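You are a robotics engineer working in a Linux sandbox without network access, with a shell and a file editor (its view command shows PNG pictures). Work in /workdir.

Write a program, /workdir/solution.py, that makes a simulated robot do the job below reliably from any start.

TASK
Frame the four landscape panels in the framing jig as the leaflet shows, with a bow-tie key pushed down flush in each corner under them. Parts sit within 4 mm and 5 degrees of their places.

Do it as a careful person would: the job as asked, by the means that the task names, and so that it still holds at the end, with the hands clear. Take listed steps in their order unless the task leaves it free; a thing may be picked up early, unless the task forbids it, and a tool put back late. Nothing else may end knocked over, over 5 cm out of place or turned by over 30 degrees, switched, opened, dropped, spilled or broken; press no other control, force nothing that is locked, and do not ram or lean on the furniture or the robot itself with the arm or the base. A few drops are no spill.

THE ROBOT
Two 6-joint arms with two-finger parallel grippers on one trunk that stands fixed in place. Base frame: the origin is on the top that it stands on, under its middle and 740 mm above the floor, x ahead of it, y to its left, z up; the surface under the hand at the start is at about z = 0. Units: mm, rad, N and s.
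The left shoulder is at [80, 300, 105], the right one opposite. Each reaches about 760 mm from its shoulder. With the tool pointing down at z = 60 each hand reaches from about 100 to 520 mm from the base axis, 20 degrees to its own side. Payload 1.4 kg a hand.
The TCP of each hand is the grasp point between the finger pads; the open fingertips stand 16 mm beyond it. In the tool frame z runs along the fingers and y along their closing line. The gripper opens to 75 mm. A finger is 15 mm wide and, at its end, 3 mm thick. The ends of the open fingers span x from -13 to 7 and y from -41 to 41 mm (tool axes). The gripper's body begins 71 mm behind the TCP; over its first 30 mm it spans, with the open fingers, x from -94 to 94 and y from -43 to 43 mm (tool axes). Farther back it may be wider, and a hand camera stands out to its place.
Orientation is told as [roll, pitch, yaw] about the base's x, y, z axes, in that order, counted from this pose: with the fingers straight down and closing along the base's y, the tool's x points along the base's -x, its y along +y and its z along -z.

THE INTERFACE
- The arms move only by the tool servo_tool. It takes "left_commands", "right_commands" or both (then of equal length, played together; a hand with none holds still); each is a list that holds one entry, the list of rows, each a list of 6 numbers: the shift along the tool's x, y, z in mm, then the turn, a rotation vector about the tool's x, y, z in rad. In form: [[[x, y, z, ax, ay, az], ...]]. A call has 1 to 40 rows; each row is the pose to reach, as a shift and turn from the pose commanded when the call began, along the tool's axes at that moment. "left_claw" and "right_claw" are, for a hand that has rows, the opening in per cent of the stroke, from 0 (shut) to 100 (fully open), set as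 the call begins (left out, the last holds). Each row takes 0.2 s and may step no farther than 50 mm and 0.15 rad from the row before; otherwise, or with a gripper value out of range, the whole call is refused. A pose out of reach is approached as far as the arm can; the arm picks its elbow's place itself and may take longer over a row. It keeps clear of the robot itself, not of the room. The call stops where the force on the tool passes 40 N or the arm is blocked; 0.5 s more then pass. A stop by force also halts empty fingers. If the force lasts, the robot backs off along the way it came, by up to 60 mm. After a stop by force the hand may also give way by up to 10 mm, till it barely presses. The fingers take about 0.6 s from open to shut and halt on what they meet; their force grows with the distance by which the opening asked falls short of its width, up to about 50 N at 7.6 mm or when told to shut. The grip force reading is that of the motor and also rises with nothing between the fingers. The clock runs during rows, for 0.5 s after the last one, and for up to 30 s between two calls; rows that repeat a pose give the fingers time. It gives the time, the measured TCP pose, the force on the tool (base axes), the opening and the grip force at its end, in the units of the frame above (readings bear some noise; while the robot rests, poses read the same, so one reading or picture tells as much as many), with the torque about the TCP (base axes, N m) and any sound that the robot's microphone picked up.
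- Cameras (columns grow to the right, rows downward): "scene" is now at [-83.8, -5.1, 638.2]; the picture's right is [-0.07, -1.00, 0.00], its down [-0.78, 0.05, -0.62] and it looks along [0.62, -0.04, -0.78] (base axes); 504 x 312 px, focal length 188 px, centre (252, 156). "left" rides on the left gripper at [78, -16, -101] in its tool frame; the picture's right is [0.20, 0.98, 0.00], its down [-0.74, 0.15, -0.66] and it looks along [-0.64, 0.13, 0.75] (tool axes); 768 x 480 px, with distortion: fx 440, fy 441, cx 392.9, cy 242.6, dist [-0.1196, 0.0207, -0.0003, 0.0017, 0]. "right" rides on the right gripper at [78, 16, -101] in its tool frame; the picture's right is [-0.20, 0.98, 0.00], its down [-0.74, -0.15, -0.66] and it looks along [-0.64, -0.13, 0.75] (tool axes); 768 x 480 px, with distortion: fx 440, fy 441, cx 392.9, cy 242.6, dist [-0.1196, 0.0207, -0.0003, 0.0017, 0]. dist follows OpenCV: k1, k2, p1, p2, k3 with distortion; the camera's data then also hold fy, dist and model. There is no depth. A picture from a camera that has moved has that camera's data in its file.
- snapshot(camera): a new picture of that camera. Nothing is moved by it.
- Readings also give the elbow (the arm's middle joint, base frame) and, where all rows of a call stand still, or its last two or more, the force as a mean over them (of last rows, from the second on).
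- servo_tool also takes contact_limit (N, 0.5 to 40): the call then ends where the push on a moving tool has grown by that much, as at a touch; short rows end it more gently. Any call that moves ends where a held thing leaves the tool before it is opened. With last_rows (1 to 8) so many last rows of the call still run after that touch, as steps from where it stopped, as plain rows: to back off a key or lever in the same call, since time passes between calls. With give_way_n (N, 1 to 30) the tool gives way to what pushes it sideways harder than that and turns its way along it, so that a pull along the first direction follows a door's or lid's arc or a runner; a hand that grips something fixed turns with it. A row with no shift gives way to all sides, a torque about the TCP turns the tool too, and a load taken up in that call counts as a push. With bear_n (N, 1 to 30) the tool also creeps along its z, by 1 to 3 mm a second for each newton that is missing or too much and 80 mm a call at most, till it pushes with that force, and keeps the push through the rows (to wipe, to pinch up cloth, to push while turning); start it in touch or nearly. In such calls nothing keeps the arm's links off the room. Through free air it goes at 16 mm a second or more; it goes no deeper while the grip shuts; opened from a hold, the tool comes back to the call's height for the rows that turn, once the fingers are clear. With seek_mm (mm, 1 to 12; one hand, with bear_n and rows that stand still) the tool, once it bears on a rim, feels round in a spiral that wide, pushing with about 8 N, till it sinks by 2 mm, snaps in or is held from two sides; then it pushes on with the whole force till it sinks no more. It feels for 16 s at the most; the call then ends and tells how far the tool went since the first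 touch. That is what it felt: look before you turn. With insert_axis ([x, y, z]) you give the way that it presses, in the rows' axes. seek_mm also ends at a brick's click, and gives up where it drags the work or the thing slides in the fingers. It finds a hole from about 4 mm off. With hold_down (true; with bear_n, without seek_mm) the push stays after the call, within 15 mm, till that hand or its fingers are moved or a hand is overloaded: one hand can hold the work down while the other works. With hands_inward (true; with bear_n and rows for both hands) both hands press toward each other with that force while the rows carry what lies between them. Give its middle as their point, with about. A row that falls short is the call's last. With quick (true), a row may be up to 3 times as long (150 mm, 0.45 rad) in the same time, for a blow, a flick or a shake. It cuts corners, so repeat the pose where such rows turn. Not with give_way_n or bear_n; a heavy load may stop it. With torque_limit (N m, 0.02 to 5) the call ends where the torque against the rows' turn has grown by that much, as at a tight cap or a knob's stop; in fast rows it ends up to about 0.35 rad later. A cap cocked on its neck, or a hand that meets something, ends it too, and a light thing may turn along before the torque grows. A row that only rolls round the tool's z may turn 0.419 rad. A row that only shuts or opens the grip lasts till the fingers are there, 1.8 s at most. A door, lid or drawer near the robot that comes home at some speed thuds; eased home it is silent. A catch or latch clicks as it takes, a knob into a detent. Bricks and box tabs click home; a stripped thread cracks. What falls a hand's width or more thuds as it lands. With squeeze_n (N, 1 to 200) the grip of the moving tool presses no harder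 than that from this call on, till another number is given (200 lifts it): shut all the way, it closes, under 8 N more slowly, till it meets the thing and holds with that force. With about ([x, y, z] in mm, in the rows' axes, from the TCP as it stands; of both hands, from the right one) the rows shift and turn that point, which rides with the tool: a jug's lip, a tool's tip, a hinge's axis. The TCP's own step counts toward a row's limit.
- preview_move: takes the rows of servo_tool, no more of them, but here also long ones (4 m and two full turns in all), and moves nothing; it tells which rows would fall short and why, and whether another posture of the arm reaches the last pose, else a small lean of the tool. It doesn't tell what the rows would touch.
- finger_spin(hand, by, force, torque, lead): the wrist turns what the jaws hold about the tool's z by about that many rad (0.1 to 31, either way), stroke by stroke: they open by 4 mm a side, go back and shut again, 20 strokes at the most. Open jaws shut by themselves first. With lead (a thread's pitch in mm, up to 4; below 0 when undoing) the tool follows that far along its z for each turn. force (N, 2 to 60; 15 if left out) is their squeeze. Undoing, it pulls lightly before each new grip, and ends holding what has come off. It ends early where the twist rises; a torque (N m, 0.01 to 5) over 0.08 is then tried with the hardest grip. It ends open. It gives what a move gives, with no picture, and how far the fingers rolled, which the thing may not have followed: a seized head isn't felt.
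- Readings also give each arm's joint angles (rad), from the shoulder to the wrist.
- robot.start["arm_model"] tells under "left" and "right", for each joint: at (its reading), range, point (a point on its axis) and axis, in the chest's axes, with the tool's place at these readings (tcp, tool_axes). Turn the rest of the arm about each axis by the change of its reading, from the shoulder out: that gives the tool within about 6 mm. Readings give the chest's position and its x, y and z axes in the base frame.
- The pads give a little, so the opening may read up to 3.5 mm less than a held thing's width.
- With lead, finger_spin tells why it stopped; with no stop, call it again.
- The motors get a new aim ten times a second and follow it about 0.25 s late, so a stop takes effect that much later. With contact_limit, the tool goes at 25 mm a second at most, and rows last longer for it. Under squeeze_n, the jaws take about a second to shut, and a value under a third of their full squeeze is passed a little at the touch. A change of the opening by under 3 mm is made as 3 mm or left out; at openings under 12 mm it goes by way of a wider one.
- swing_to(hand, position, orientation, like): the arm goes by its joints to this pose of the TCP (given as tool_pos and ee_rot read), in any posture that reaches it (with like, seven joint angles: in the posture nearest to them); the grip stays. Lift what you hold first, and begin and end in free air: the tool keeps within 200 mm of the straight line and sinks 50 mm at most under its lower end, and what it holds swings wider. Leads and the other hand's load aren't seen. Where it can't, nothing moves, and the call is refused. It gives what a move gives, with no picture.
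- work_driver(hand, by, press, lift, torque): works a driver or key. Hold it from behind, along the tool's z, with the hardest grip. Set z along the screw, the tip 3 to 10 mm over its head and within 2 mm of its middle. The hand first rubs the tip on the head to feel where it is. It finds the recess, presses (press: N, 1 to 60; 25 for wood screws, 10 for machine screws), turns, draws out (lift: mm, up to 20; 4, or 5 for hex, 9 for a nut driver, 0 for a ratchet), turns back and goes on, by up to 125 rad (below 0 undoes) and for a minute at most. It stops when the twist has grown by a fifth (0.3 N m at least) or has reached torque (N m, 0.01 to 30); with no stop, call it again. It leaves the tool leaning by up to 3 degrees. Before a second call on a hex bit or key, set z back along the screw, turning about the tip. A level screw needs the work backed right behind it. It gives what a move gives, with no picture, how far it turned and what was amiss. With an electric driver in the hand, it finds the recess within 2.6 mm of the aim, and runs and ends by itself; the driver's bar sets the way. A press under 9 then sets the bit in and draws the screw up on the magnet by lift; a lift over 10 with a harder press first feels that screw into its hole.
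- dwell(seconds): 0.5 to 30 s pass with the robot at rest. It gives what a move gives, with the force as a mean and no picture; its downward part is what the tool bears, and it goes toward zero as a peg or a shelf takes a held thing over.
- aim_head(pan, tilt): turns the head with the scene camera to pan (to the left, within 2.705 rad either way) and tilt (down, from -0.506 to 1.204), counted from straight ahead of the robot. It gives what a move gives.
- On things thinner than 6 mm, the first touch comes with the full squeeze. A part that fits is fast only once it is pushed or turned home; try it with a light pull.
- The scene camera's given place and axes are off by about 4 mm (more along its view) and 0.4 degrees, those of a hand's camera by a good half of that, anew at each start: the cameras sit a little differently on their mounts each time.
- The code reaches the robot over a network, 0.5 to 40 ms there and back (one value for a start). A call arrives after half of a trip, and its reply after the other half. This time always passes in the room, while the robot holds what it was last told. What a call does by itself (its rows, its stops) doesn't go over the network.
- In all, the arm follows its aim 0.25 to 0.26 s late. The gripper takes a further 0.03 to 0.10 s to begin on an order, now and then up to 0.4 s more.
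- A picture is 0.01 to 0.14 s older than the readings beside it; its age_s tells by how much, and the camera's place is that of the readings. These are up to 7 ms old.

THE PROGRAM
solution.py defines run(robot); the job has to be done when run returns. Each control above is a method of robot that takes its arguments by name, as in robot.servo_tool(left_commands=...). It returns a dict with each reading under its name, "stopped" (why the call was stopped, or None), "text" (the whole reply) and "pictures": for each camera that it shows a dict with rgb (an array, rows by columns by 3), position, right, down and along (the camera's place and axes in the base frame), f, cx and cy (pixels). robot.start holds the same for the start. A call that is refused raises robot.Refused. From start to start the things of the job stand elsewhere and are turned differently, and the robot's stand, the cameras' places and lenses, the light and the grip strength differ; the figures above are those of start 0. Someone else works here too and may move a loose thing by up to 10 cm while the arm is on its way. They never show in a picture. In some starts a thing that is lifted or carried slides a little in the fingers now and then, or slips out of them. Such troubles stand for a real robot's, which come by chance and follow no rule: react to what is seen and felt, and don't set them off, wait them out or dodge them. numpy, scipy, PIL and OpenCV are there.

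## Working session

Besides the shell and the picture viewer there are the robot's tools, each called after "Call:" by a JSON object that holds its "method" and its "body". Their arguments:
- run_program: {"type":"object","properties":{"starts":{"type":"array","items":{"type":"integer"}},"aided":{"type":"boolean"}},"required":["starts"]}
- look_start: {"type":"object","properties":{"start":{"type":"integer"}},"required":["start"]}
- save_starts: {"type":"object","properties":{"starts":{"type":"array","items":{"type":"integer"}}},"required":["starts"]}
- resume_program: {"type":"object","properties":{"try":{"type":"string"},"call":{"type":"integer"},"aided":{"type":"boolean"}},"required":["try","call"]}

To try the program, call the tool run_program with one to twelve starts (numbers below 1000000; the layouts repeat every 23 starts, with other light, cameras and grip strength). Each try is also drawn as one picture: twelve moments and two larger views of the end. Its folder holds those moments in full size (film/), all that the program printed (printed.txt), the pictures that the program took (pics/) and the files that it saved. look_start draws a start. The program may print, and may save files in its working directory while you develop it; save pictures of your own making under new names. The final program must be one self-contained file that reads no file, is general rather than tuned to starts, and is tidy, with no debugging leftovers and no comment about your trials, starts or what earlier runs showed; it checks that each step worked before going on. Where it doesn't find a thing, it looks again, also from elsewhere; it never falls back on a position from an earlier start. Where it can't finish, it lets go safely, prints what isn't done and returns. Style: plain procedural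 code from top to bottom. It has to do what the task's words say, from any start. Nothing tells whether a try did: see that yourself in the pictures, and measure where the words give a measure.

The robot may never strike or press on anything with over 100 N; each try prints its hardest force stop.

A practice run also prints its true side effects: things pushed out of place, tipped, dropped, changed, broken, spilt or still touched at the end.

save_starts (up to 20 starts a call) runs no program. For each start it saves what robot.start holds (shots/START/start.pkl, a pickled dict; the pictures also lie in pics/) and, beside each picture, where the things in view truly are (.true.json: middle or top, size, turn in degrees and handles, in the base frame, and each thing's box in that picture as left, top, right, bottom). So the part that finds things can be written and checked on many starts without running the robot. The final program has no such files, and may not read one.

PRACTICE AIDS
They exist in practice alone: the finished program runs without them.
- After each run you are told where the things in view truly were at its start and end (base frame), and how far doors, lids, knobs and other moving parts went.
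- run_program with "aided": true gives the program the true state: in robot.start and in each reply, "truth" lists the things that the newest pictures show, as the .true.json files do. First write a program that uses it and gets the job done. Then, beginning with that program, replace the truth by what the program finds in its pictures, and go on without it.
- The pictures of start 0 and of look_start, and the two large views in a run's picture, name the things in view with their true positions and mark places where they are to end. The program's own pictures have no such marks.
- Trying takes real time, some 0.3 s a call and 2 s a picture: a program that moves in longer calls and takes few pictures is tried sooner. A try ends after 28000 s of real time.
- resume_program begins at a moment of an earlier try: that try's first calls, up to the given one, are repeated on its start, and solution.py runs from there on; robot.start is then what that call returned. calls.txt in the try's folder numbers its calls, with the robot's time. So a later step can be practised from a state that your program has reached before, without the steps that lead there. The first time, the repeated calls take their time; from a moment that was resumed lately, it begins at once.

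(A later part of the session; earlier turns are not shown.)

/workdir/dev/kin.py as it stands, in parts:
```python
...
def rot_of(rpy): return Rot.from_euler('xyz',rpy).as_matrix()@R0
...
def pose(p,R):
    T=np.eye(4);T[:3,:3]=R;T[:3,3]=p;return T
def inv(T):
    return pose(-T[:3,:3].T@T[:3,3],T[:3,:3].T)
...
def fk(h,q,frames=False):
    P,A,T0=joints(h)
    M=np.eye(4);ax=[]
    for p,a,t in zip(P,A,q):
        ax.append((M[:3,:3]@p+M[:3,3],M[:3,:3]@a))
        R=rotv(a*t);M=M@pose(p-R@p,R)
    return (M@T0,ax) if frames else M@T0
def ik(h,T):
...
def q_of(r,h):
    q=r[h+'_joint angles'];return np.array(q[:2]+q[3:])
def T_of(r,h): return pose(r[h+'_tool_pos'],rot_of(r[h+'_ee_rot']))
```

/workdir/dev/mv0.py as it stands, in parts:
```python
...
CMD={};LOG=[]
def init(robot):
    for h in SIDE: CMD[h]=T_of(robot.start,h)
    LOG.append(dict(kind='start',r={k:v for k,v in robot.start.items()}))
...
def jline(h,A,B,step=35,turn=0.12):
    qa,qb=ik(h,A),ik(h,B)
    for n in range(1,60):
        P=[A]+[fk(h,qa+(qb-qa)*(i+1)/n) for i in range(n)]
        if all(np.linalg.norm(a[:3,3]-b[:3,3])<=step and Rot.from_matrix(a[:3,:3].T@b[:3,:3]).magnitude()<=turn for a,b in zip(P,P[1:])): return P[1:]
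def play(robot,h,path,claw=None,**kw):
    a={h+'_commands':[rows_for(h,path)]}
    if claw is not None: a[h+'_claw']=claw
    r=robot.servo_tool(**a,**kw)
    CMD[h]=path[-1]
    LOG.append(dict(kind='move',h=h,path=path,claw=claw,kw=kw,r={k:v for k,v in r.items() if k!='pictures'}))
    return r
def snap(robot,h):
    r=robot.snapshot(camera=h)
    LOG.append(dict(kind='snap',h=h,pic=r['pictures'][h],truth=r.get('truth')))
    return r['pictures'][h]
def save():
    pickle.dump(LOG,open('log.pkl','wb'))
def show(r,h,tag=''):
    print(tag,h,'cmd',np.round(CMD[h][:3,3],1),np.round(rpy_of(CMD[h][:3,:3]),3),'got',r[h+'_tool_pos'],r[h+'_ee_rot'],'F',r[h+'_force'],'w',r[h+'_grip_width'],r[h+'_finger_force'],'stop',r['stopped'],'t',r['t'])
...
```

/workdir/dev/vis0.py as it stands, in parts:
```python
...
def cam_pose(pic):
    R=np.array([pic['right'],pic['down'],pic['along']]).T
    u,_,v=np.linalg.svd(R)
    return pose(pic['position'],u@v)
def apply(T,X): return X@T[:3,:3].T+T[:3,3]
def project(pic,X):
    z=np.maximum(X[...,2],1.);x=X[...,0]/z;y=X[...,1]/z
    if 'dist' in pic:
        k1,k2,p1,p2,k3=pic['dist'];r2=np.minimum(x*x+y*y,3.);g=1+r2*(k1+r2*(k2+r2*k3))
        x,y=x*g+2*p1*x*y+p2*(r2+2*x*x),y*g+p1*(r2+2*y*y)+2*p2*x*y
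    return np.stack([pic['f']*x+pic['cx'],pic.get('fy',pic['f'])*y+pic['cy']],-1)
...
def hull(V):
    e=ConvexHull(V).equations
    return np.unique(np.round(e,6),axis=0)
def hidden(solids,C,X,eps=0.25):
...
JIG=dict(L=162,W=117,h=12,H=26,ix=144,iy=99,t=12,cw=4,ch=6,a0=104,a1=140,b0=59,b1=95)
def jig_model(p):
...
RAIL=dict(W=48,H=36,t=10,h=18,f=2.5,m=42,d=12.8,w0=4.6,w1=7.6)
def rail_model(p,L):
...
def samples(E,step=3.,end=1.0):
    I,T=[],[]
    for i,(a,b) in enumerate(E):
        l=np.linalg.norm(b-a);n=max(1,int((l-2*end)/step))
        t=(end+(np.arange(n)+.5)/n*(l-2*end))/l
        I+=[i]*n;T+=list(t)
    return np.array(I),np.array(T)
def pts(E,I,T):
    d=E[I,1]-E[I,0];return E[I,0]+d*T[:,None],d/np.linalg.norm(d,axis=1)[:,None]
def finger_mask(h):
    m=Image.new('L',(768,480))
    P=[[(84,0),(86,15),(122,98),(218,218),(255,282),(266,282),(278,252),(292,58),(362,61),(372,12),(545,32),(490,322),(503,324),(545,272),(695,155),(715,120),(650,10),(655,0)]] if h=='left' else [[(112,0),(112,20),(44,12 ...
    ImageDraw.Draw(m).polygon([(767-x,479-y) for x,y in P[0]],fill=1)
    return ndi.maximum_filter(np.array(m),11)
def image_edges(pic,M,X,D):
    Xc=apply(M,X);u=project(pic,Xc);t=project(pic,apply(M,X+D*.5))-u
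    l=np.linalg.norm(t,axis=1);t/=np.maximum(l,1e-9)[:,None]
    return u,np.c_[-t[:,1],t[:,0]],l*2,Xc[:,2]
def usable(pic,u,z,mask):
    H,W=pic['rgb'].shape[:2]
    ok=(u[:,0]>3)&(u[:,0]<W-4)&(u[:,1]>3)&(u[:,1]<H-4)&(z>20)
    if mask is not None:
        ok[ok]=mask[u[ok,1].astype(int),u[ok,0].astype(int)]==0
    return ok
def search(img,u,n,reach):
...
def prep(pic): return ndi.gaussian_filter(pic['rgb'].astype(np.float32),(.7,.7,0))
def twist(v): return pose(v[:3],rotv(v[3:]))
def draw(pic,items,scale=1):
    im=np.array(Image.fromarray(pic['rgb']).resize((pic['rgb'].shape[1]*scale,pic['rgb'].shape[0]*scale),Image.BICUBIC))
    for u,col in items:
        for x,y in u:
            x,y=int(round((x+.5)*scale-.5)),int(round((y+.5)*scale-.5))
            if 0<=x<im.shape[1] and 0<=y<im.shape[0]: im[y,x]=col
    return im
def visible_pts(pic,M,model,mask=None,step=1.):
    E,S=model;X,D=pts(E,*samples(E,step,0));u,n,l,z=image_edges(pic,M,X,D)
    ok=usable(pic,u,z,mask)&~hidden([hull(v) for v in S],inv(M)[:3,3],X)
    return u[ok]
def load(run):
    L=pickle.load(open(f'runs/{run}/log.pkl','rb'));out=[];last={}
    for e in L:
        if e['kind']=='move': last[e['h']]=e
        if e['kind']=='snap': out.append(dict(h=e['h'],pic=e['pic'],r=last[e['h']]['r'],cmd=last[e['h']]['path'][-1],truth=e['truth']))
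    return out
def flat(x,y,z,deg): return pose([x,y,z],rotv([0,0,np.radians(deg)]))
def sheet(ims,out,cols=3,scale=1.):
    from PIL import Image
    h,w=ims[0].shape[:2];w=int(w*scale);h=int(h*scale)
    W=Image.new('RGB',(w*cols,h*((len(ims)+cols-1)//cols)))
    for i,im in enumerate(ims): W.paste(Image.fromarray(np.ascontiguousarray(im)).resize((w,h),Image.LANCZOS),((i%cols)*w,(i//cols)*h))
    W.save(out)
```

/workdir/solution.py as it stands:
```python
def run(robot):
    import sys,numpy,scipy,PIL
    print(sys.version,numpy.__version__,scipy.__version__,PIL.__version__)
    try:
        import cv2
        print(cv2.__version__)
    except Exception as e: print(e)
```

View /workdir/pics/a.png

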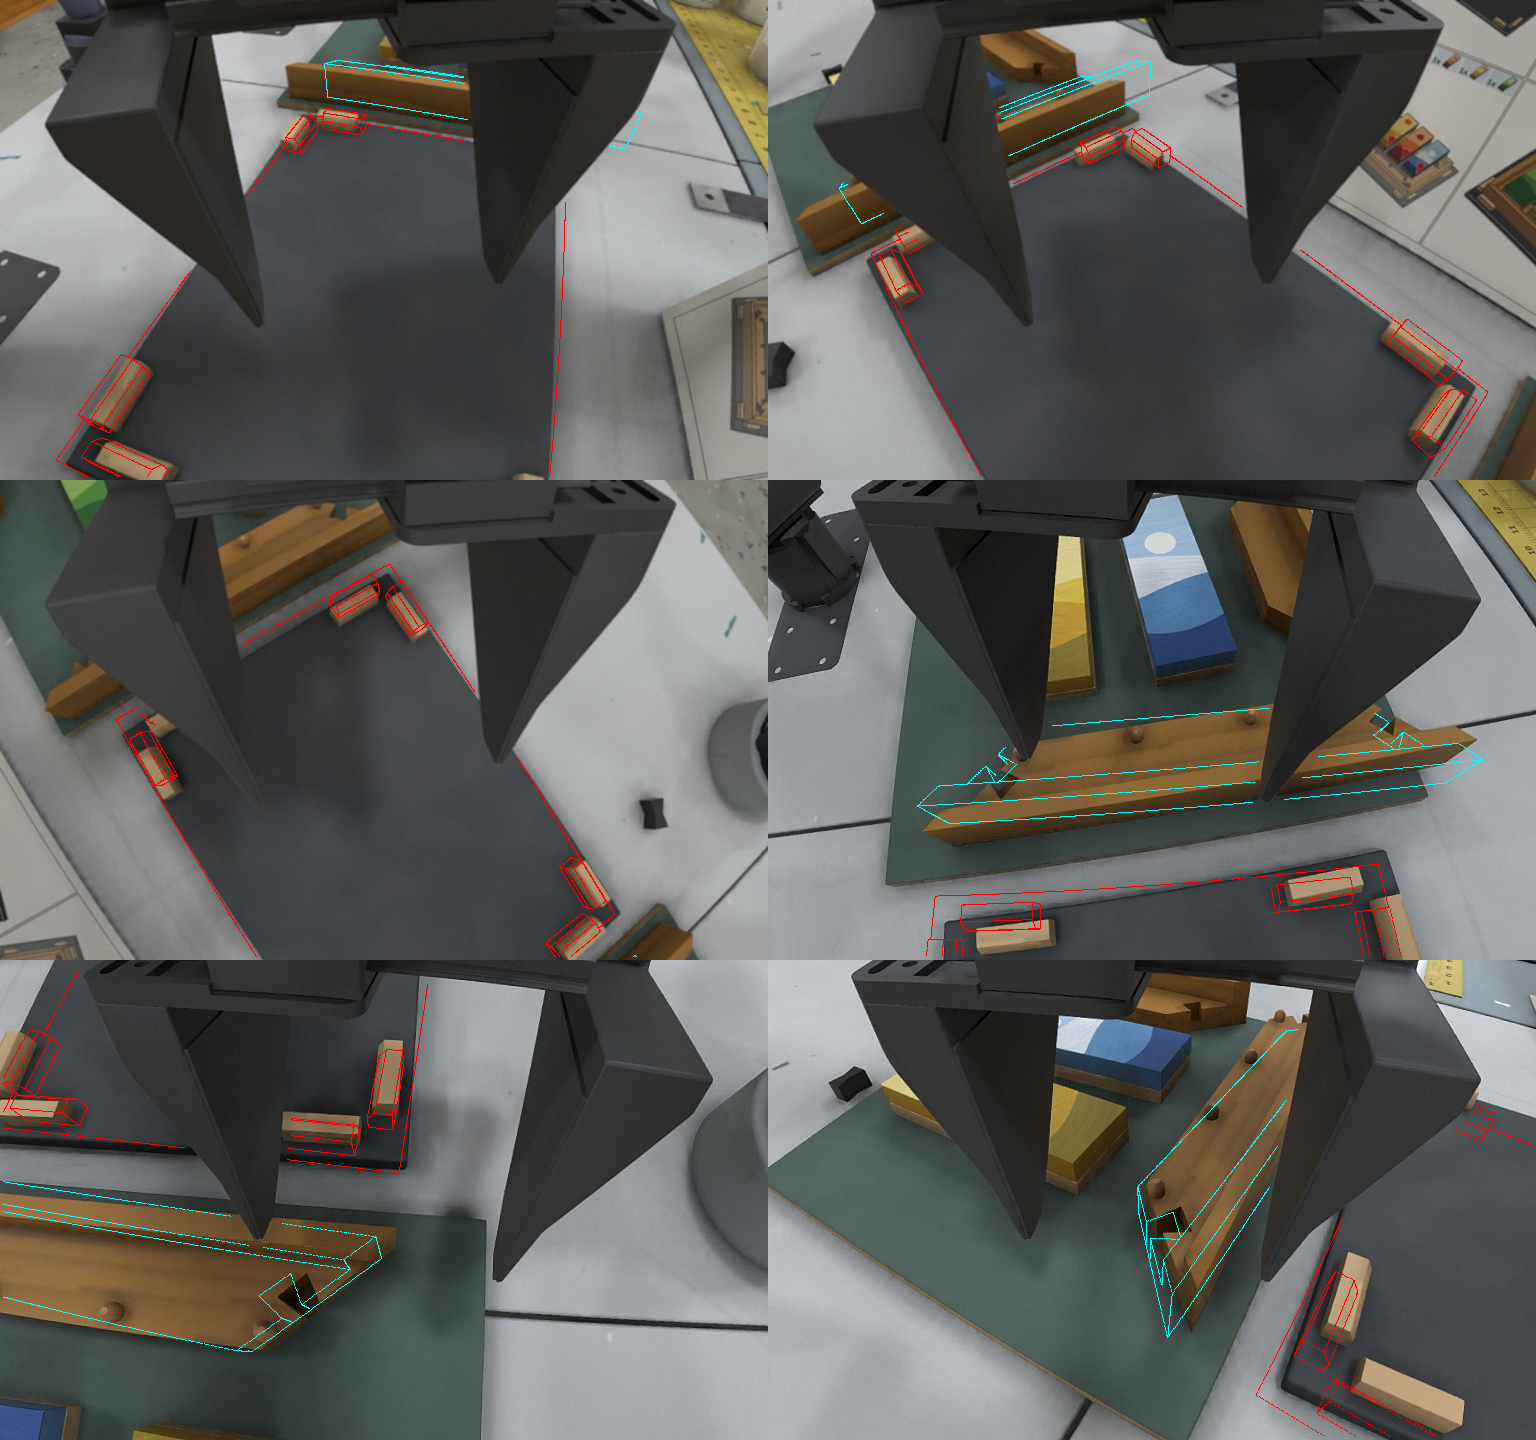

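```bash
cd /workdir; cat >> dev/vis0.py <<'E'
def jac(pic,M,X,n,G):
    """d(normal px)/d(twist) for twist applied in frame G (camera<-G)"""
    Xg=apply(inv(G)@M,X);u0=project(pic,apply(G,Xg));J=[]
    for k in range(6):
        v=np.zeros(6);v[k]=.05 if k<3 else 5e-4
        J.append(((project(pic,apply(G@twist(v),Xg))-u0)*n).sum(1)/v[k])
    return np.array(J).T
def fit_pose(pic,img,model,M,mask,reaches=(16,10,6,4,3,2,2),step=3.,hulls=None,extra=None):
    E,S=model;X0,D0=pts(E,*samples(E,step));hulls=hulls or [hull(v) for v in S]
    for it,reach in enumerate(reaches):
        if it%3==0:
            v=~hidden(hulls,inv(M)[:3,3],X0);X1,D1=X0[v],D0[v]
        u,n,l,z=image_edges(pic,M,X1,D1);ok=usable(pic,u,z,mask)&(l>.3)
        if ok.sum()<20: return M,0,0
        X,u,n=X1[ok],u[ok],n[ok]
        off,g=search(img,u,n,reach)
        G=pose(apply(M,X).mean(0),np.eye(3));J=jac(pic,M,X,n,G);x=np.zeros(6)
        for _ in range(6):
            r=off-J@x;w=np.clip((g-1.5)/6,0,1)/(1+(r/(reach*.2))**2)
            x=np.linalg.solve((J.T*w)@J+np.diag([.02]*3+[400]*3),(J.T*w)@off)
        M=G@twist(x)@inv(G)@M
    good=(np.abs(r)<.8)*np.clip((g-1.5)/4,0,1)
    return M,good.sum(),good.mean()
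def multi(pic,model,M0,mask,n=14,seed=0):
    rng=np.random.default_rng(seed);img=prep(pic);hl=[hull(v) for v in model[1]];best=None
    G=pose([0,0,180],np.eye(3))
    for k in range(n):
        M=M0 if k==0 else G@twist(np.r_[rng.normal(0,4,3),rng.normal(0,.035,3)])@inv(G)@M0
        r=fit_pose(pic,img,model,M,mask,hulls=hl,step=4)
        if best is None or r[1]>best[1]: best=r
    return best
def bundle(obs,fn,p,free,iters=5,reach=3):
    p=dict(p)
    for it in range(iters):
        H=np.eye(len(free))*1e-2;b=np.zeros(len(free));keep=[]
        for o in obs:
            pic,M=o['pic'],o['M'];E,S=fn(p,o);I,T=samples(E,2.);X,D=pts(E,I,T)
            u,n,l,z=image_edges(pic,M,X,D);ok=usable(pic,u,z,o['mask'])&(l>.3)&~hidden([hull(v) for v in S],inv(M)[:3,3],X)
            X,u,n,I,T=X[ok],u[ok],n[ok],I[ok],T[ok]
            off,g=search(o.setdefault('img',prep(pic)),u,n,reach)
            G=pose(apply(M,X).mean(0),np.eye(3));J=jac(pic,M,X,n,G)
            K=np.array([((project(pic,apply(M,pts(fn({**p,k:p[k]+.05},o)[0],I,T)[0]))-u)*n).sum(1)/.05 for k in free]).T
            w=np.clip((g-1.5)/6,0,1)/(1+(off/(reach*.25))**2)
            A=np.linalg.inv((J.T*w)@J+np.diag([.02]*3+[400]*3));B=(J.T*w)@K
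            H+=(K.T*w)@K-B.T@A@B;b+=(K.T*w)@off-B.T@A@((J.T*w)@off);keep.append((G,A,B,(J.T*w)@off));o['rms']=np.sqrt((w*off**2).sum()/w.sum())
        d=np.linalg.solve(H,b)
        for o,(G,A,B,c) in zip(obs,keep): o['M']=G@twist(A@(c-B@d))@inv(G)@o['M']
        for k,x in zip(free,d): p[k]+=x
        print({k:round(float(p[k]),2) for k in free},np.mean([o['rms'] for o in obs]).round(3))
    return p
E
cat > dev/t2.py <<'E'
from vis0 import *
V=load('005_start3')
obs=[]
for i,v in enumerate(V):
    C=inv(cam_pose(v['pic']));m=finger_mask(v['h'])
    if i<12 or 21<=i<28:
        M,s,f=multi(v['pic'],jig_model(JIG),C@flat(315,-150,0,-90),m);print(i,s,f)
        if s>40: obs.append(dict(pic=v['pic'],M=M,mask=m,i=i))
p=bundle(obs,lambda p,o:jig_model(p),JIG,['h','ix','iy','t','cw','ch','a0','a1','b0','b1','H'][:-1],8,5)
p=bundle(obs,lambda p,o:jig_model(p),p,['h','ix','iy','t','cw','ch','a0','a1','b0','b1'],8,2.5)
pickle.dump((p,[(o['i'],o['M']) for o in obs]),open('dev/jigfit.pkl','wb'))
sheet([draw(o['pic'],[(visible_pts(o['pic'],o['M'],jig_model(p),o['mask'],.7),(255,0,0))])[::-1,::-1] for o in obs if o['i'] in(0,3,9,22,24,27)],'pics/a.png',2)
E
time PYTHONPATH=dev python3 dev/t2.py
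```

```text
0 170.69727 0.6074636
1 146.0 0.56153846
2 129.43102 0.6958657
3 219.30716 0.5959434
4 160.0 0.73394495
5 123.26254 0.7901445
6 124.48895 0.7732233
7 149.47583 0.80797744
8 131.0 0.6683673
9 210.0 0.5675676
10 152.84424 0.5924195
11 214.85709 0.62458456
21 66.19654 0.36172974
22 105.401375 0.55474406
23 112.29079 0.51986474
24 156.57886 0.6691404
25 72.276634 0.37255996
26 107.74805 0.3105131
27 59.486874 0.47973284
{'h': 13.16, 'ix': 144.14, 'iy': 99.18, 't': 11.8, 'cw': 3.21, 'ch': 5.55, 'a0': 103.71, 'a1': 139.6, 'b0': 58.64, 'b1': 94.6} 0.815
{'h': 13.59, 'ix': 144.23, 'iy': 99.27, 't': 11.78, 'cw': 2.84, 'ch': 5.51, 'a0': 103.61, 'a1': 139.51, 'b0': 58.51, 'b1': 94.52} 0.694
{'h': 13.73, 'ix': 144.28, 'iy': 99.33, 't': 11.77, 'cw': 2.72, 'ch': 5.57, 'a0': 103.58, 'a1': 139.5, 'b0': 58.47, 'b1': 94.53} 0.645
{'h': 13.76, 'ix': 144.34, 'iy': 99.37, 't': 11.73, 'cw': 2.65, 'ch': 5.76, 'a0': 103.56, 'a1': 139.48, 'b0': 58.45, 'b1': 94.55} 0.634
{'h': 13.75, 'ix': 144.38, 'iy': 99.41, 't': 11.69, 'cw': 2.6, 'ch': 5.99, 'a0': 103.56, 'a1': 139.48, 'b0': 58.44, 'b1': 94.56} 0.629
{'h': 13.72, 'ix': 144.41, 'iy': 99.43, 't': 11.65, 'cw': 2.55, 'ch': 6.29, 'a0': 103.55, 'a1': 139.46, 'b0': 58.43, 'b1': 94.55} 0.625
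{'h': 13.7, 'ix': 144.42, 'iy': 99.44, 't': 11.63, 'cw': 2.52, 'ch': 6.59, 'a0': 103.54, 'a1': 139.45, 'b0': 58.45, 'b1': 94.56} 0.619
{'h': 13.69, 'ix': 144.42, 'iy': 99.45, 't': 11.62, 'cw': 2.5, 'ch': 6.84, 'a0': 103.54, 'a1': 139.44, 'b0': 58.46, 'b1': 94.56} 0.616
{'h': 13.63, 'ix': 144.46, 'iy': 99.49, 't': 11.56, 'cw': 2.44, 'ch': 6.82, 'a0': 103.5, 'a1': 139.46, 'b0': 58.44, 'b1': 94.53} 0.42
{'h': 13.6, 'ix': 144.48, 'iy': 99.51, 't': 11.53, 'cw': 2.41, 'ch': 6.74, 'a0': 103.47, 'a1': 139.47, 'b0': 58.44, 'b1': 94.51} 0.408
{'h': 13.57, 'ix': 144.49, 'iy': 99.52, 't': 11.51, 'cw': 2.39, 'ch': 6.64, 'a0': 103.46, 'a1': 139.47, 'b0': 58.43, 'b1': 94.5} 0.402
{'h': 13.56, 'ix': 144.5, 'iy': 99.53, 't': 11.5, 'cw': 2.38, 'ch': 6.55, 'a0': 103.45, 'a1': 139.46, 'b0': 58.43, 'b1': 94.49} 0.4
{'h': 13.56, 'ix': 144.5, 'iy': 99.53, 't': 11.5, 'cw': 2.38, 'ch': 6.44, 'a0': 103.45, 'a1': 139.46, 'b0': 58.43, 'b1': 94.49} 0.396
{'h': 13.56, 'ix': 144.5, 'iy': 99.53, 't': 11.5, 'cw': 2.38, 'ch': 6.33, 'a0': 103.44, 'a1': 139.45, 'b0': 58.42, 'b1': 94.48} 0.395
{'h': 13.55, 'ix': 144.5, 'iy': 99.53, 't': 11.5, 'cw': 2.38, 'ch': 6.22, 'a0': 103.44, 'a1': 139.45, 'b0': 58.41, 'b1': 94.48} 0.392
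{'h': 13.55, 'ix': 144.5, 'iy': 99.53, 't': 11.49, 'cw': 2.37, 'ch': 6.11, 'a0': 103.44, 'a1': 139.45, 'b0': 58.41, 'b1': 94.47} 0.39
real	0m18.438s
user	0m18.387s
sys	0m0.228s
```

View /workdir/pics/a.png

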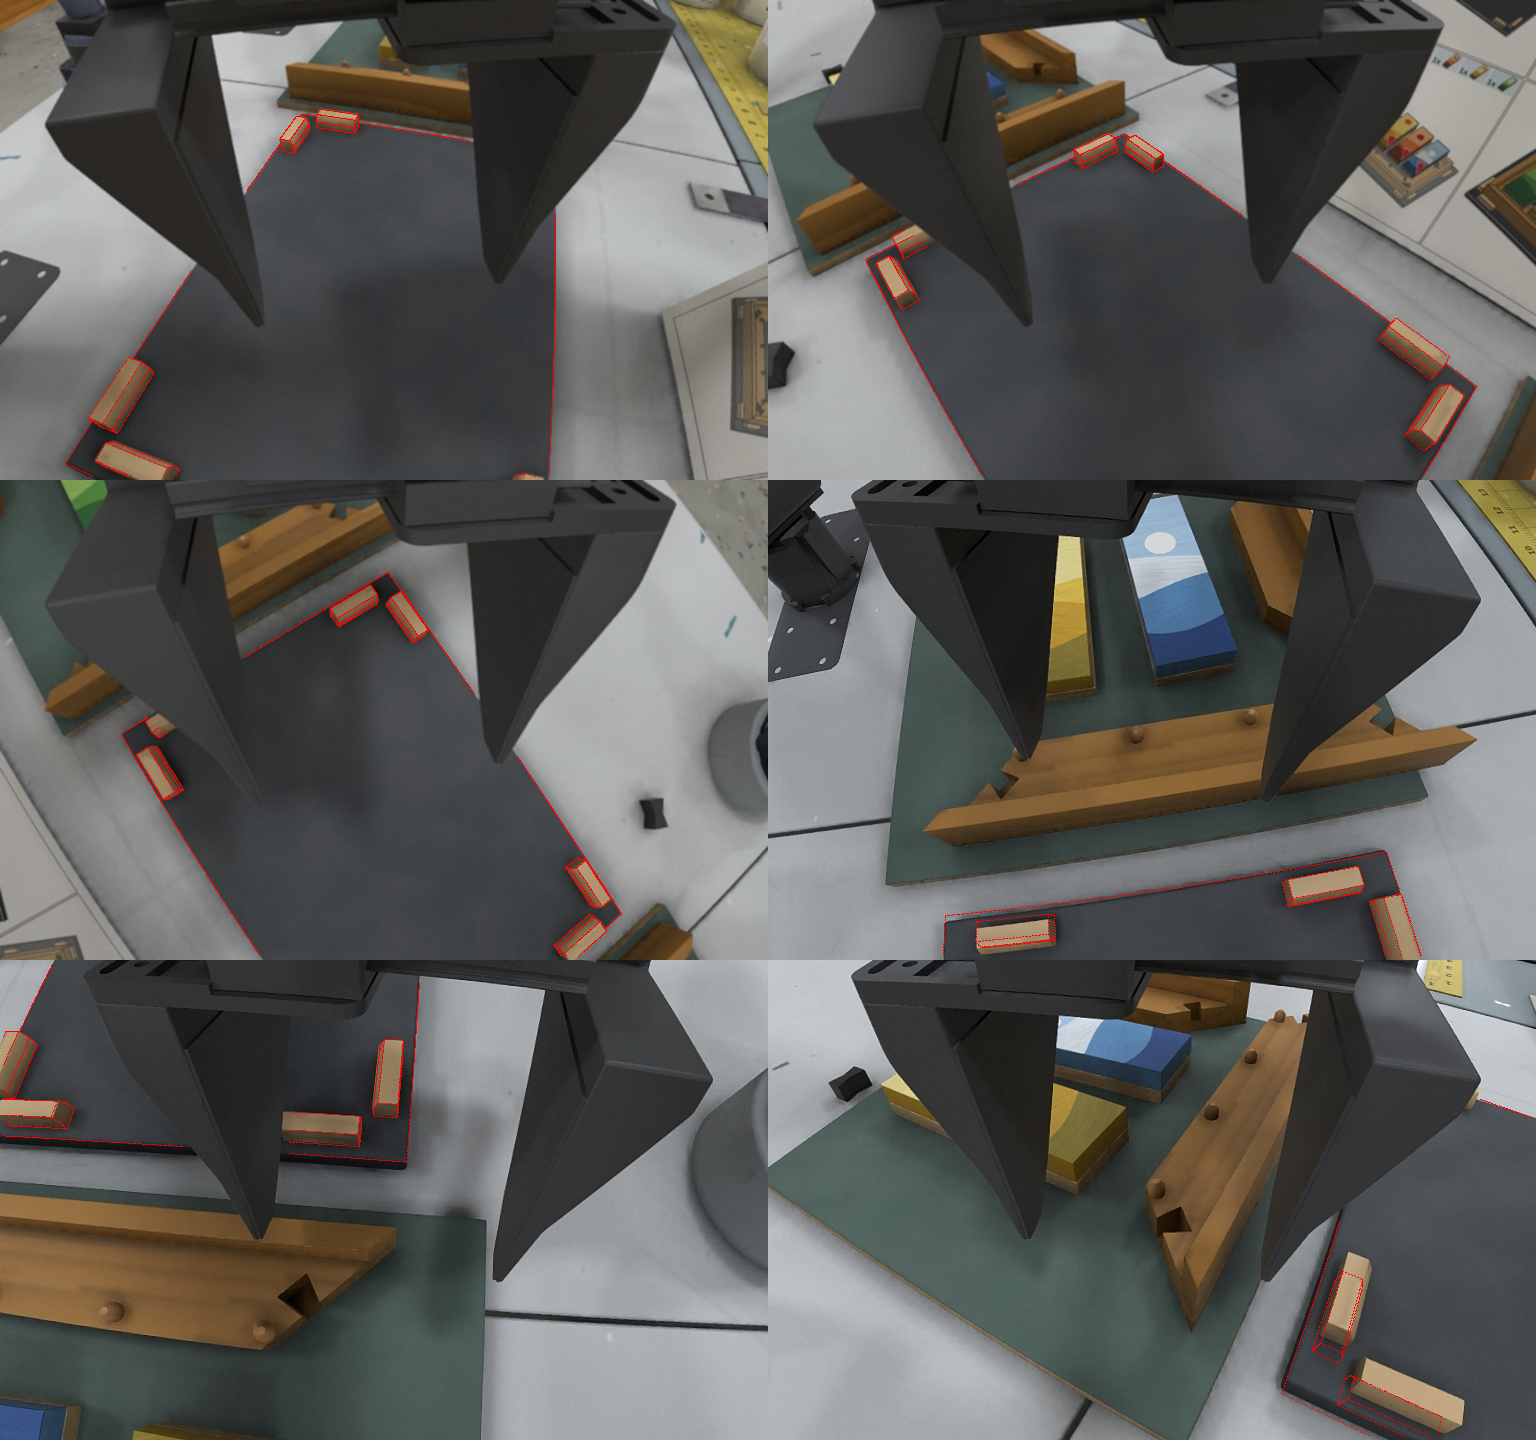

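```bash
cd /workdir; cat > dev/t3.py <<'E'
from vis0 import *
V=load('005_start3')
obs=[]
R0_=dict(RAIL,L=143,Ls=98)
for i,v in enumerate(V):
    C=inv(cam_pose(v['pic']));m=finger_mask(v['h'])
    if 16<=i<29:
        M,s,f=multi(v['pic'],rail_model(RAIL,143),C@flat(343,76,9,0),m,40);print(i,s,f)
        if s>40: obs.append(dict(pic=v['pic'],M=M,mask=m,i=i,k='L'))
    if 29<=i<33:
        M,s,f=multi(v['pic'],rail_model(RAIL,98),C@flat(433,220,9,90),m,40);print(i,s,f)
        if s>40: obs.append(dict(pic=v['pic'],M=M,mask=m,i=i,k='Ls'))
fn=lambda p,o:rail_model(p,p[o['k']])
p=bundle(obs,fn,R0_,['t','h','m','d','w0','w1'],6,6)
for o in obs:
    M,s,f=multi(o['pic'],fn(p,o),o['M'],o['mask'],20);o['M']=M;print(o['i'],s,f)
p=bundle(obs,fn,p,['t','h','m','d','w0','w1','W','H','Ls'],6,4)
p=bundle(obs,fn,p,['t','h','m','d','w0','w1','W','H','Ls','f'],6,2.5)
pickle.dump((p,[(o['i'],o['M']) for o in obs]),open('dev/railfit.pkl','wb'))
sheet([draw(o['pic'],[(visible_pts(o['pic'],o['M'],fn(p,o),o['mask'],.7),(0,255,255))])[::-1,::-1] for o in obs if o['i'] in(22,24,25,26,30,32)],'pics/a.png',2)
E
time PYTHONPATH=dev python3 dev/t3.py
```

```text
16 255.51764 0.89030534
17 281.4093 0.91070974
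18 227.05731 0.8535989
19 162.0 0.73636365
20 232.15273 0.7977757
21 249.0963 0.91244066
22 242.31732 0.8843698
23 249.0 0.9222222
24 187.43442 0.807907
25 249.33836 0.91332734
26 158.1731 0.7869308
27 145.31549 0.75293
28 163.05464 0.8152732
29 137.96388 0.8958694
30 117.05751 0.89356875
31 171.98528 0.88652205
32 164.36394 0.88367707
{'t': 9.73, 'h': 17.91, 'm': 43.02, 'd': 12.25, 'w0': 4.76, 'w1': 7.32} 0.531
{'t': 9.7, 'h': 17.94, 'm': 43.41, 'd': 12.22, 'w0': 4.62, 'w1': 7.41} 0.385
{'t': 9.69, 'h': 17.96, 'm': 43.52, 'd': 12.22, 'w0': 4.52, 'w1': 7.45} 0.333
{'t': 9.69, 'h': 17.97, 'm': 43.55, 'd': 12.22, 'w0': 4.49, 'w1': 7.46} 0.316
{'t': 9.69, 'h': 17.97, 'm': 43.55, 'd': 12.22, 'w0': 4.49, 'w1': 7.46} 0.316
{'t': 9.69, 'h': 17.97, 'm': 43.55, 'd': 12.22, 'w0': 4.49, 'w1': 7.46} 0.316
16 262.26306 0.9234615
17 292.29007 0.9551963
18 236.74106 0.91054255
19 194.0 0.89400923
20 282.4242 0.97387654
21 266.0 0.974359
22 265.0 0.9742647
23 264.0 0.99248123
24 197.20404 0.8536971
25 260.62903 0.9617307
26 181.19044 0.65887433
27 173.33917 0.90753496
28 190.0 0.9947644
29 156.0 0.98734176
30 128.0 0.97709924
31 176.49527 0.91448325
32 182.0 0.9837838
{'t': 9.7, 'h': 18.05, 'm': 43.61, 'd': 12.23, 'w0': 4.5, 'w1': 7.46, 'W': 48.1, 'H': 36.19, 'Ls': 98.25} 0.278
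{'t': 9.71, 'h': 18.08, 'm': 43.62, 'd': 12.24, 'w0': 4.5, 'w1': 7.47, 'W': 48.11, 'H': 36.24, 'Ls': 98.3} 0.275
{'t': 9.71, 'h': 18.08, 'm': 43.62, 'd': 12.24, 'w0': 4.5, 'w1': 7.47, 'W': 48.12, 'H': 36.25, 'Ls': 98.31} 0.275
{'t': 9.71, 'h': 18.08, 'm': 43.63, 'd': 12.24, 'w0': 4.5, 'w1': 7.47, 'W': 48.12, 'H': 36.25, 'Ls': 98.32} 0.275
{'t': 9.71, 'h': 18.07, 'm': 43.63, 'd': 12.24, 'w0': 4.5, 'w1': 7.47, 'W': 48.12, 'H': 36.25, 'Ls': 98.32} 0.275
{'t': 9.71, 'h': 18.07, 'm': 43.63, 'd': 12.24, 'w0': 4.5, 'w1': 7.47, 'W': 48.12, 'H': 36.25, 'Ls': 98.32} 0.275
{'t': 9.71, 'h': 18.09, 'm': 43.64, 'd': 12.25, 'w0': 4.49, 'w1': 7.47, 'W': 48.13, 'H': 36.32, 'Ls': 98.35, 'f': 2.48} 0.234
{'t': 9.71, 'h': 18.09, 'm': 43.64, 'd': 12.25, 'w0': 4.5, 'w1': 7.47, 'W': 48.14, 'H': 36.34, 'Ls': 98.38, 'f': 2.46} 0.232
{'t': 9.71, 'h': 18.09, 'm': 43.64, 'd': 12.26, 'w0': 4.5, 'w1': 7.47, 'W': 48.14, 'H': 36.35, 'Ls': 98.38, 'f': 2.44} 0.231
{'t': 9.71, 'h': 18.09, 'm': 43.64, 'd': 12.26, 'w0': 4.5, 'w1': 7.47, 'W': 48.14, 'H': 36.35, 'Ls': 98.38, 'f': 2.42} 0.231
{'t': 9.71, 'h': 18.09, 'm': 43.64, 'd': 12.26, 'w0': 4.5, 'w1': 7.47, 'W': 48.14, 'H': 36.35, 'Ls': 98.39, 'f': 2.4} 0.231
{'t': 9.71, 'h': 18.08, 'm': 43.65, 'd': 12.26, 'w0': 4.5, 'w1': 7.47, 'W': 48.14, 'H': 36.35, 'Ls': 98.39, 'f': 2.38} 0.231
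real	0m33.601s
user	0m33.570s
sys	0m0.172s
```

View /workdir/pics/a.png

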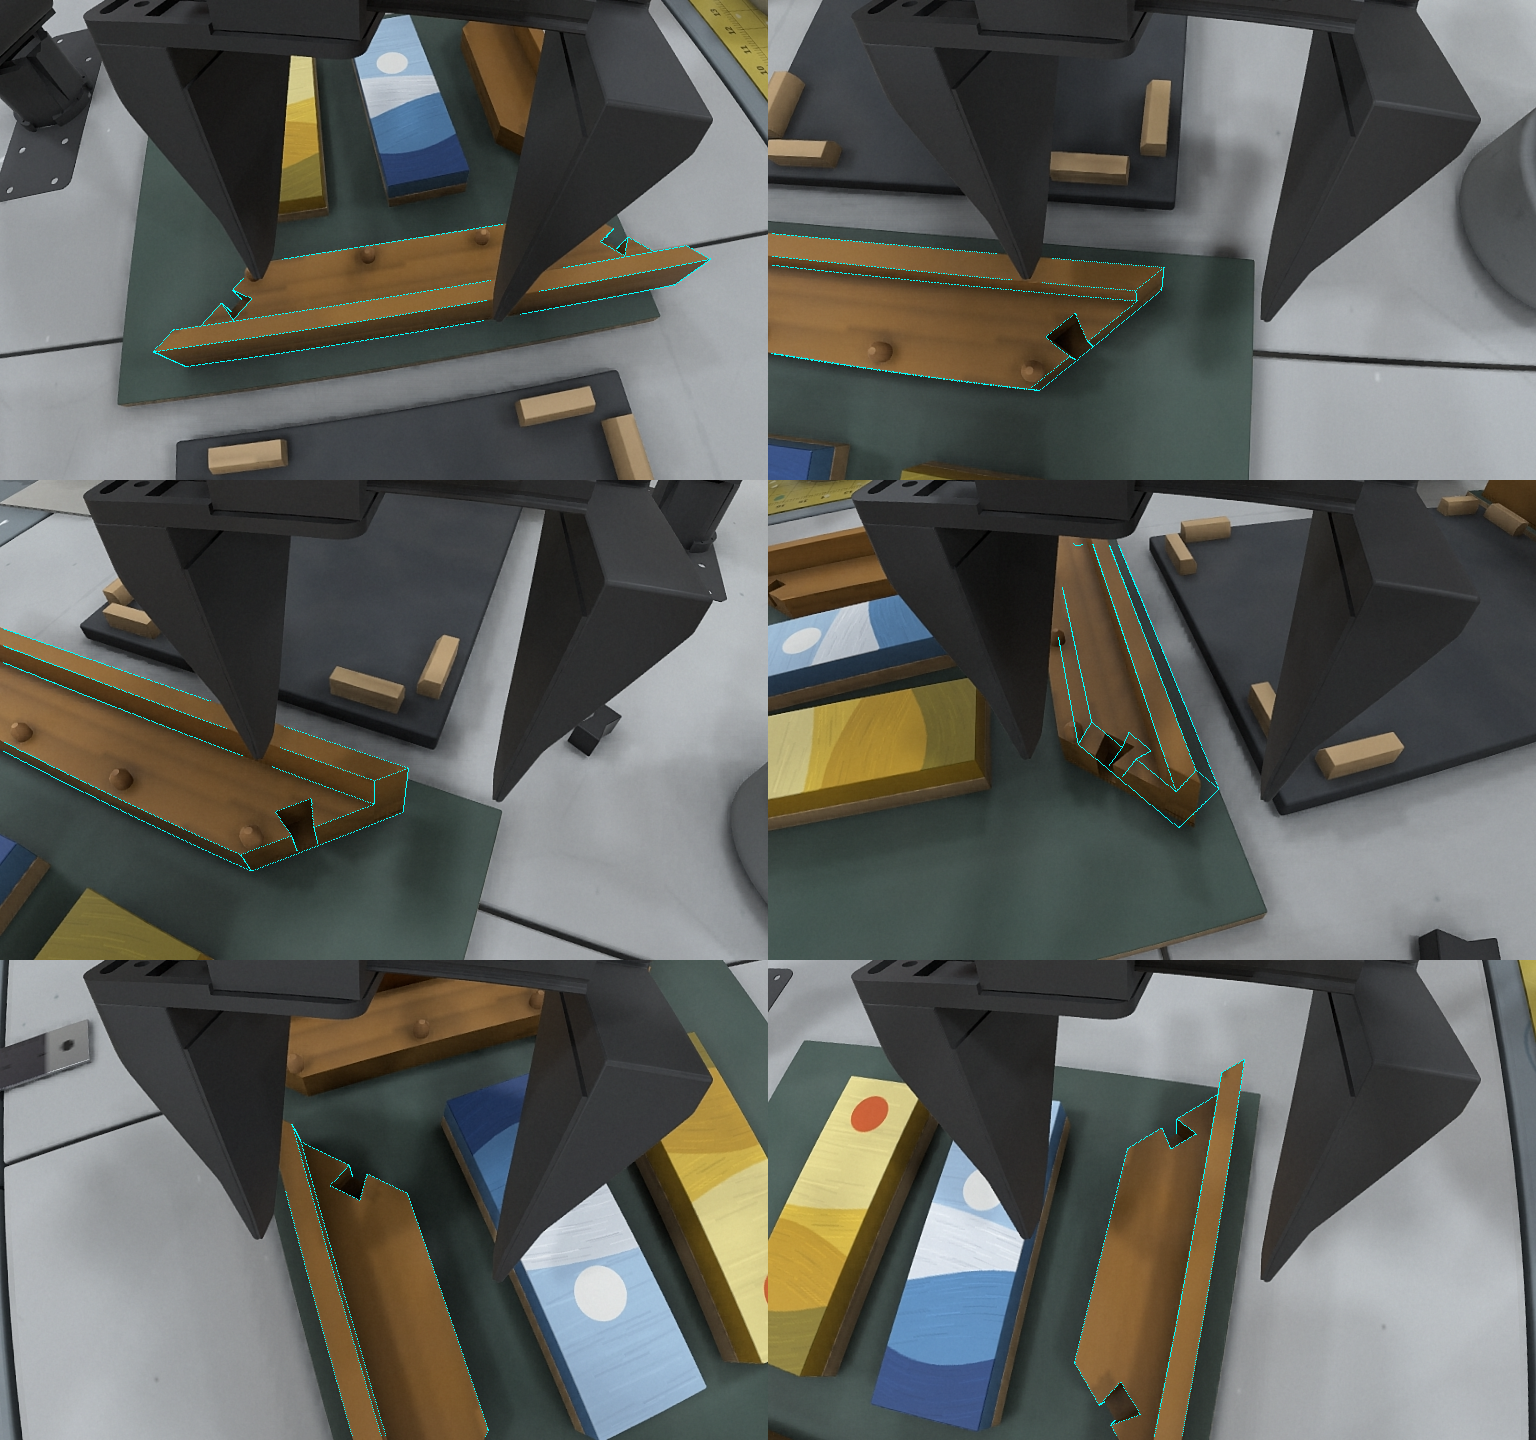

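```bash
cd /workdir; cat > dev/t4.py <<'E'
from vis0 import *
V=load('005_start3')
pj,J=pickle.load(open('dev/jigfit.pkl','rb'));pr,Rr=pickle.load(open('dev/railfit.pkl','rb'))
D=[(i,flat(315,-150,0,-90)@inv(M)) for i,M in J if i<12]+[(i,(flat(343,76,9,0) if i<29 else flat(433,220,9,90))@inv(M)) for i,M in Rr if i!=26]
for i,Ct in D:
    v=V[i];h=v['h'];Tr=T_of(v['r'],h);X=inv(Tr)@cam_pose(v['pic']);Tt=Ct@inv(X)
    q=ik(h,Tr);qt=ik(h,Tt);qc=ik(h,v['cmd'])
    print(i,h[0],'q',q.round(2),'dp',(Tt-Tr)[:3,3].round(1),'dw(base)',np.degrees(Rot.from_matrix(Tt[:3,:3]@Tr[:3,:3].T).as_rotvec()).round(1),'dq',np.degrees(qt-q).round(2),'cmd-q',np.degrees(qc-q).round(2),'X',X[:3,3].round(1))
E
PYTHONPATH=dev python3 dev/t4.py
```

```text
0 r q [ 0.35  0.05  1.72  1.39  1.54 -1.73] dp [-3.3 -5.2  6.2] dw(base) [-0.4 -1.  -2.2] dq [-0.33 -1.38  0.14  0.42  0.65  1.84] cmd-q [ 0.2  -0.54  0.29 -0.23 -0.17 -0.52] X [ 77.2  16.2 -99.5]
1 r q [ 0.35 -0.04  1.69  1.48  1.49 -1.24] dp [-4.  -3.4  5.3] dw(base) [-0.3 -1.  -2. ] dq [-0.06 -1.46  0.19  0.29  0.71  1.9 ] cmd-q [ 0.02 -0.76 -0.38  0.18 -0.22  0.38] X [ 77.5  16.8 -99.6]
2 r q [ 0.66  0.14  1.62  1.48  1.7  -0.95] dp [-3.1 -1.5  5.1] dw(base) [ 0.1 -1.6 -1.9] dq [ 0.34 -1.32  0.31  0.03  0.67  2.37] cmd-q [ 0.01  0.61 -0.75  0.07  0.49  0.35] X [ 77.1  16.8 -99.9]
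3 r q [ 0.53  0.01  1.75  1.36  1.55 -0.56] dp [-3.8  0.1  4.7] dw(base) [-0.2 -1.2 -1.7] dq [ 0.71 -1.38  0.25  0.15  0.87  2.4 ] cmd-q [-0.26 -0.81  0.68 -0.51 -0.12  0.42] X [ 77.8  17.3 -99.4]
4 r q [0.11 0.19 1.61 1.47 1.07 1.3 ] dp [ 3.8 -1.3  2.7] dw(base) [-1.3 -0.2 -1.4] dq [ 0.1  -0.06 -1.17  0.33  1.12  1.84] cmd-q [-0.36  0.57 -0.66  0.62 -0.56  0.34] X [ 79.   16.2 -99.3]
5 r q [-0.06  0.04  1.74  1.44  1.07  1.43] dp [ 3.2 -3.1  3. ] dw(base) [-1.   0.3 -1.5] dq [-0.19  0.15 -1.34  0.74  0.98  1.53] cmd-q [-0.45 -0.86  0.95 -0.68 -0.42  0.49] X [ 78.6  15.4 -99.4]
6 r q [0.05 0.05 1.86 1.25 1.02 1.51] dp [ 3.3 -4.1  3.4] dw(base) [-1.1  0.2 -1.8] dq [-0.44 -0.3  -0.99  0.71  1.04  1.57] cmd-q [ 0.07  0.58  0.75 -0.6  -0.73  0.25] X [ 78.5  15.4 -99.5]
7 r q [ 0.05 -0.08  1.82  1.35  1.17  1.71] dp [ 3.  -4.2  3.7] dw(base) [-0.9 -0.1 -2. ] dq [-0.41 -0.29 -0.93  0.54  0.93  1.62] cmd-q [ 0.15 -0.6  -0.28  0.1   0.38  0.47] X [ 78.2  15.4 -99.6]
8 r q [0.25 0.03 1.68 1.35 1.2  1.76] dp [ 3.4 -2.8  3.9] dw(base) [-1.1 -0.2 -2. ] dq [-0.03 -0.21 -1.1   0.64  1.25  2.02] cmd-q [-0.26  0.51 -0.38  0.31  0.28 -0.46] X [ 78.7  16.  -99.3]
9 r q [-0.08 -0.32  1.99  1.27  1.03  1.94] dp [ 0.9 -4.5  4.1] dw(base) [-0.7  0.3 -1.5] dq [-0.51 -0.17 -1.22  1.14  0.92  1.  ] cmd-q [-0.48 -0.19  0.34 -0.23 -0.67  0.03] X [ 78.   15.4 -99.4]
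10 r q [ 0.14 -0.18  1.99  1.19  1.22  1.97] dp [ 2.8 -4.8  4.5] dw(base) [-0.7 -0.2 -2.1] dq [-0.48 -0.48 -0.88  0.76  0.97  1.54] cmd-q [ 0.16  0.92 -0.29 -0.45  0.4   0.38] X [ 78.3  15.4 -99.4]
11 r q [ 0.15 -0.05  1.53  1.46  1.11  1.99] dp [ 2.7 -4.2  4.2] dw(base) [-0.9  0.1 -2. ] dq [-0.24  0.11 -1.53  0.96  1.2   1.67] cmd-q [ 0.26  0.24 -0.34 -0.1  -0.63  0.44] X [ 78.7  15.6 -99.5]
16 l q [ 0.94  0.43  1.47  1.38  1.8  -1.06] dp [6.4 2.8 1.9] dw(base) [ 1.3  2.8 -4.4] dq [-1.12  1.01 -1.8   2.19 -0.59 -5.84] cmd-q [ 0.13 -0.95  0.72 -0.5   0.52 -0.44] X [  77.8  -15.4 -100.6]
17 l q [ 0.76  0.2   1.48  1.47  1.58 -0.41] dp [5.3 6.9 2.4] dw(base) [ 0.2  1.7 -5.5] dq [-1.33  0.83 -1.39  2.03 -0.88 -6.82] cmd-q [-0.25 -0.82  0.51  0.34 -0.12  0.43] X [  77.1  -16.7 -100.4]
18 l q [0.76 0.38 1.43 1.39 1.57 0.06] dp [1.6 7.6 3.8] dw(base) [ 0.3  1.1 -5.1] dq [-0.54  0.06 -0.7   1.68 -0.21 -5.66] cmd-q [-0.08  0.72 -0.76 -0.09 -0.2   0.57] X [  77.5  -16.7 -100.5]
19 l q [0.66 0.46 1.32 1.37 1.56 0.57] dp [ 2.9  3.1 -1.9] dw(base) [ 3.1  1.4 -5.2] dq [ 0.66  3.69 -4.64  3.95  1.83 -4.45] cmd-q [-0.13  0.62 -0.32 -0.13 -0.25  0.29] X [  78.2  -17.3 -100.7]
20 l q [0.77 0.33 1.53 1.29 1.57 1.12] dp [-1.9  7.1  0.6] dw(base) [ 0.9  1.4 -4.9] dq [-0.41  0.91 -1.13  1.89 -0.16 -5.32] cmd-q [ 0.31 -0.86  0.09  0.06  0.29  0.38] X [  78.4  -17.3 -100.7]
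21 l q [0.48 0.21 1.64 1.24 1.25 1.74] dp [-6.   0.6  1.1] dw(base) [ 0.2 -0.4 -5.1] dq [ 0.4   0.76 -1.34  1.82  0.24 -4.93] cmd-q [-0.23 -0.64  0.49 -0.51 -0.41  0.28] X [  78.7  -16.6 -100.4]
22 l q [0.56 0.21 1.63 1.23 1.33 1.89] dp [-3.7  2.9  1. ] dw(base) [ 0.2  0.1 -4.9] dq [-0.31  1.01 -1.56  2.02 -0.13 -5.32] cmd-q [ 0.17 -0.08 -0.5  -0.1   0.12  0.05] X [  79.4  -16.2 -100.1]
23 l q [0.56 0.2  1.57 1.27 1.3  1.98] dp [-5.9  0.3  0.5] dw(base) [ 0.5 -0.3 -5.1] dq [ 0.29  0.98 -1.54  1.96  0.13 -5.05] cmd-q [-0.41 -1.01 -0.2   0.11 -0.78  0.22] X [  79.1  -16.3 -100.4]
24 l q [ 1.2   0.51  1.5   1.47  1.71 -0.37] dp [9.2 5.3 4.3] dw(base) [-0.1  3.3 -4.2] dq [-1.75 -0.44 -0.36  1.11 -0.93 -6.72] cmd-q [ 0.43  0.62 -0.11  0.3   0.39 -0.34] X [  77.3  -16.3 -100.9]
25 l q [ 1.07  0.21  1.78  1.17  1.58 -0.23] dp [5.4 7.4 1.7] dw(base) [ 1.3  1.2 -5.2] dq [-0.95  0.42 -0.59  1.85 -0.27 -6.18] cmd-q [-0.26 -0.85  0.5  -0.47 -0.37  0.45] X [  76.8  -16.5 -100.5]
27 l q [0.89 0.06 1.95 1.14 1.59 1.29] dp [-3.8  6.2  0.6] dw(base) [ 1.1  1.3 -5.2] dq [-0.07  0.69 -0.72  1.6  -0.22 -5.28] cmd-q [-0.33 -0.57  0.45 -0.34  0.18  0.47] X [  78.4  -17.1 -100.6]
28 l q [ 0.79 -0.14  2.11  1.14  1.5   1.99] dp [-5.3  2.5  0.1] dw(base) [ 0.8  0.6 -5.3] dq [ 0.12  0.93 -0.95  1.46  0.01 -5.19] cmd-q [-0.45 -0.21  0.35 -0.13 -0.48  0.21] X [  79.   -16.8 -100.5]
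29 l q [ 0.56  0.34  1.53  1.3   2.01 -1.48] dp [ 3.6 -1.9  2.1] dw(base) [ 1.4  2.7 -4.6] dq [-0.05  0.72 -1.47  1.59 -0.07 -5.15] cmd-q [-0.56  0.58 -0.35 -0.11  0.38 -0.88] X [  77.5  -15.7 -100.8]
30 l q [ 0.58  0.46  1.55  1.19  1.99 -1.39] dp [5.1 1.5 2.2] dw(base) [ 1.4  2.6 -4.4] dq [-0.5   0.67 -1.38  1.54  0.12 -5.35] cmd-q [ 0.14  0.92  0.38 -0.55 -0.48  0.21] X [  77.3  -15.3 -101. ]
31 l q [0.24 0.46 1.32 1.39 1.57 0.27] dp [-3.2  2.9  3.4] dw(base) [-0.3  1.1 -5.3] dq [ 0.13  0.35 -1.07  1.74 -0.37 -5.22] cmd-q [-0.23 -0.51 -0.89  0.4  -0.26  0.42] X [  78.2  -17.1 -100.7]
32 l q [-0.05  0.38  1.6   1.15  1.22  1.63] dp [-5.3 -4.7  4.6] dw(base) [-0.5 -1.4 -4.9] dq [ 0.44 -0.16 -0.6   1.02 -0.61 -4.78] cmd-q [-0.1  -0.61  0.05 -0.22 -0.31  0.49] X [  79.   -16.5 -100.2]
```

```bash
cd /workdir; cat > dev/exp2.py <<'E'
def run(robot):
    init(robot)
    h='right'
    T=pose([330,-200,100],rot_of([0,-0.1,0.7]))
    r=play(robot,h,jline(h,CMD[h],T)+[T])
    q0=ik(h,T)
    def go(dq,hold=1,n=1):
        qa=ik(h,CMD[h]);qb=q0+np.radians(dq)
        r=play(robot,h,[fk(h,qa+(qb-qa)*(i+1)/n) for i in range(n)]+[fk(h,qb)]*hold)
        print('cmd',np.round(np.array(dq)*np.ones(6),2),'q',np.round(np.degrees(ik(h,T_of(r,h))-q0),2),'qread',np.round(np.degrees(q_of(r,h)-q0),1),'F',r[h+'_force'],r['t'])
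    for a in [0,1.5,1.6,1.7,1.8,1.9,2.0,2.2,2.4,1.5,1.2,1.0,0.8,0.6,0.4,0.2,0,-.2,-.4,-.4,-.4,-1.4,-2.4,-1,0,1]: go(a*np.ones(6),0)
    r=robot.dwell(seconds=3);print(np.round(np.degrees(ik(h,T_of(r,h))-q0),2))
    for a in [2,-2,0.5,1.5,0,-1,0]: go(a*np.ones(6),1,4)
    for rep in range(2):
        amp=np.linspace(1.3,.2,12)
        path=[fk(h,q0+np.radians(a*(-1)**(i+rep))) for i,a in enumerate(amp) for _ in range(2)]+[fk(h,q0)]
        r=play(robot,h,path);print('dither',np.round(np.degrees(ik(h,T_of(r,h))-q0),2),r['t'])
    for w in [50,20,14,12,10,5,0,30,100]:
        r=play(robot,h,[CMD[h]],claw=w);show(r,h);snap(robot,h)
    h='left'
    for w in [50,20,14,0,30,100]:
        r=play(robot,h,[CMD[h]],claw=w);show(r,h);snap(robot,h)
    save()
E
cat dev/kin.py dev/mv0.py dev/exp2.py > solution.py
```

```text
(no output)
```

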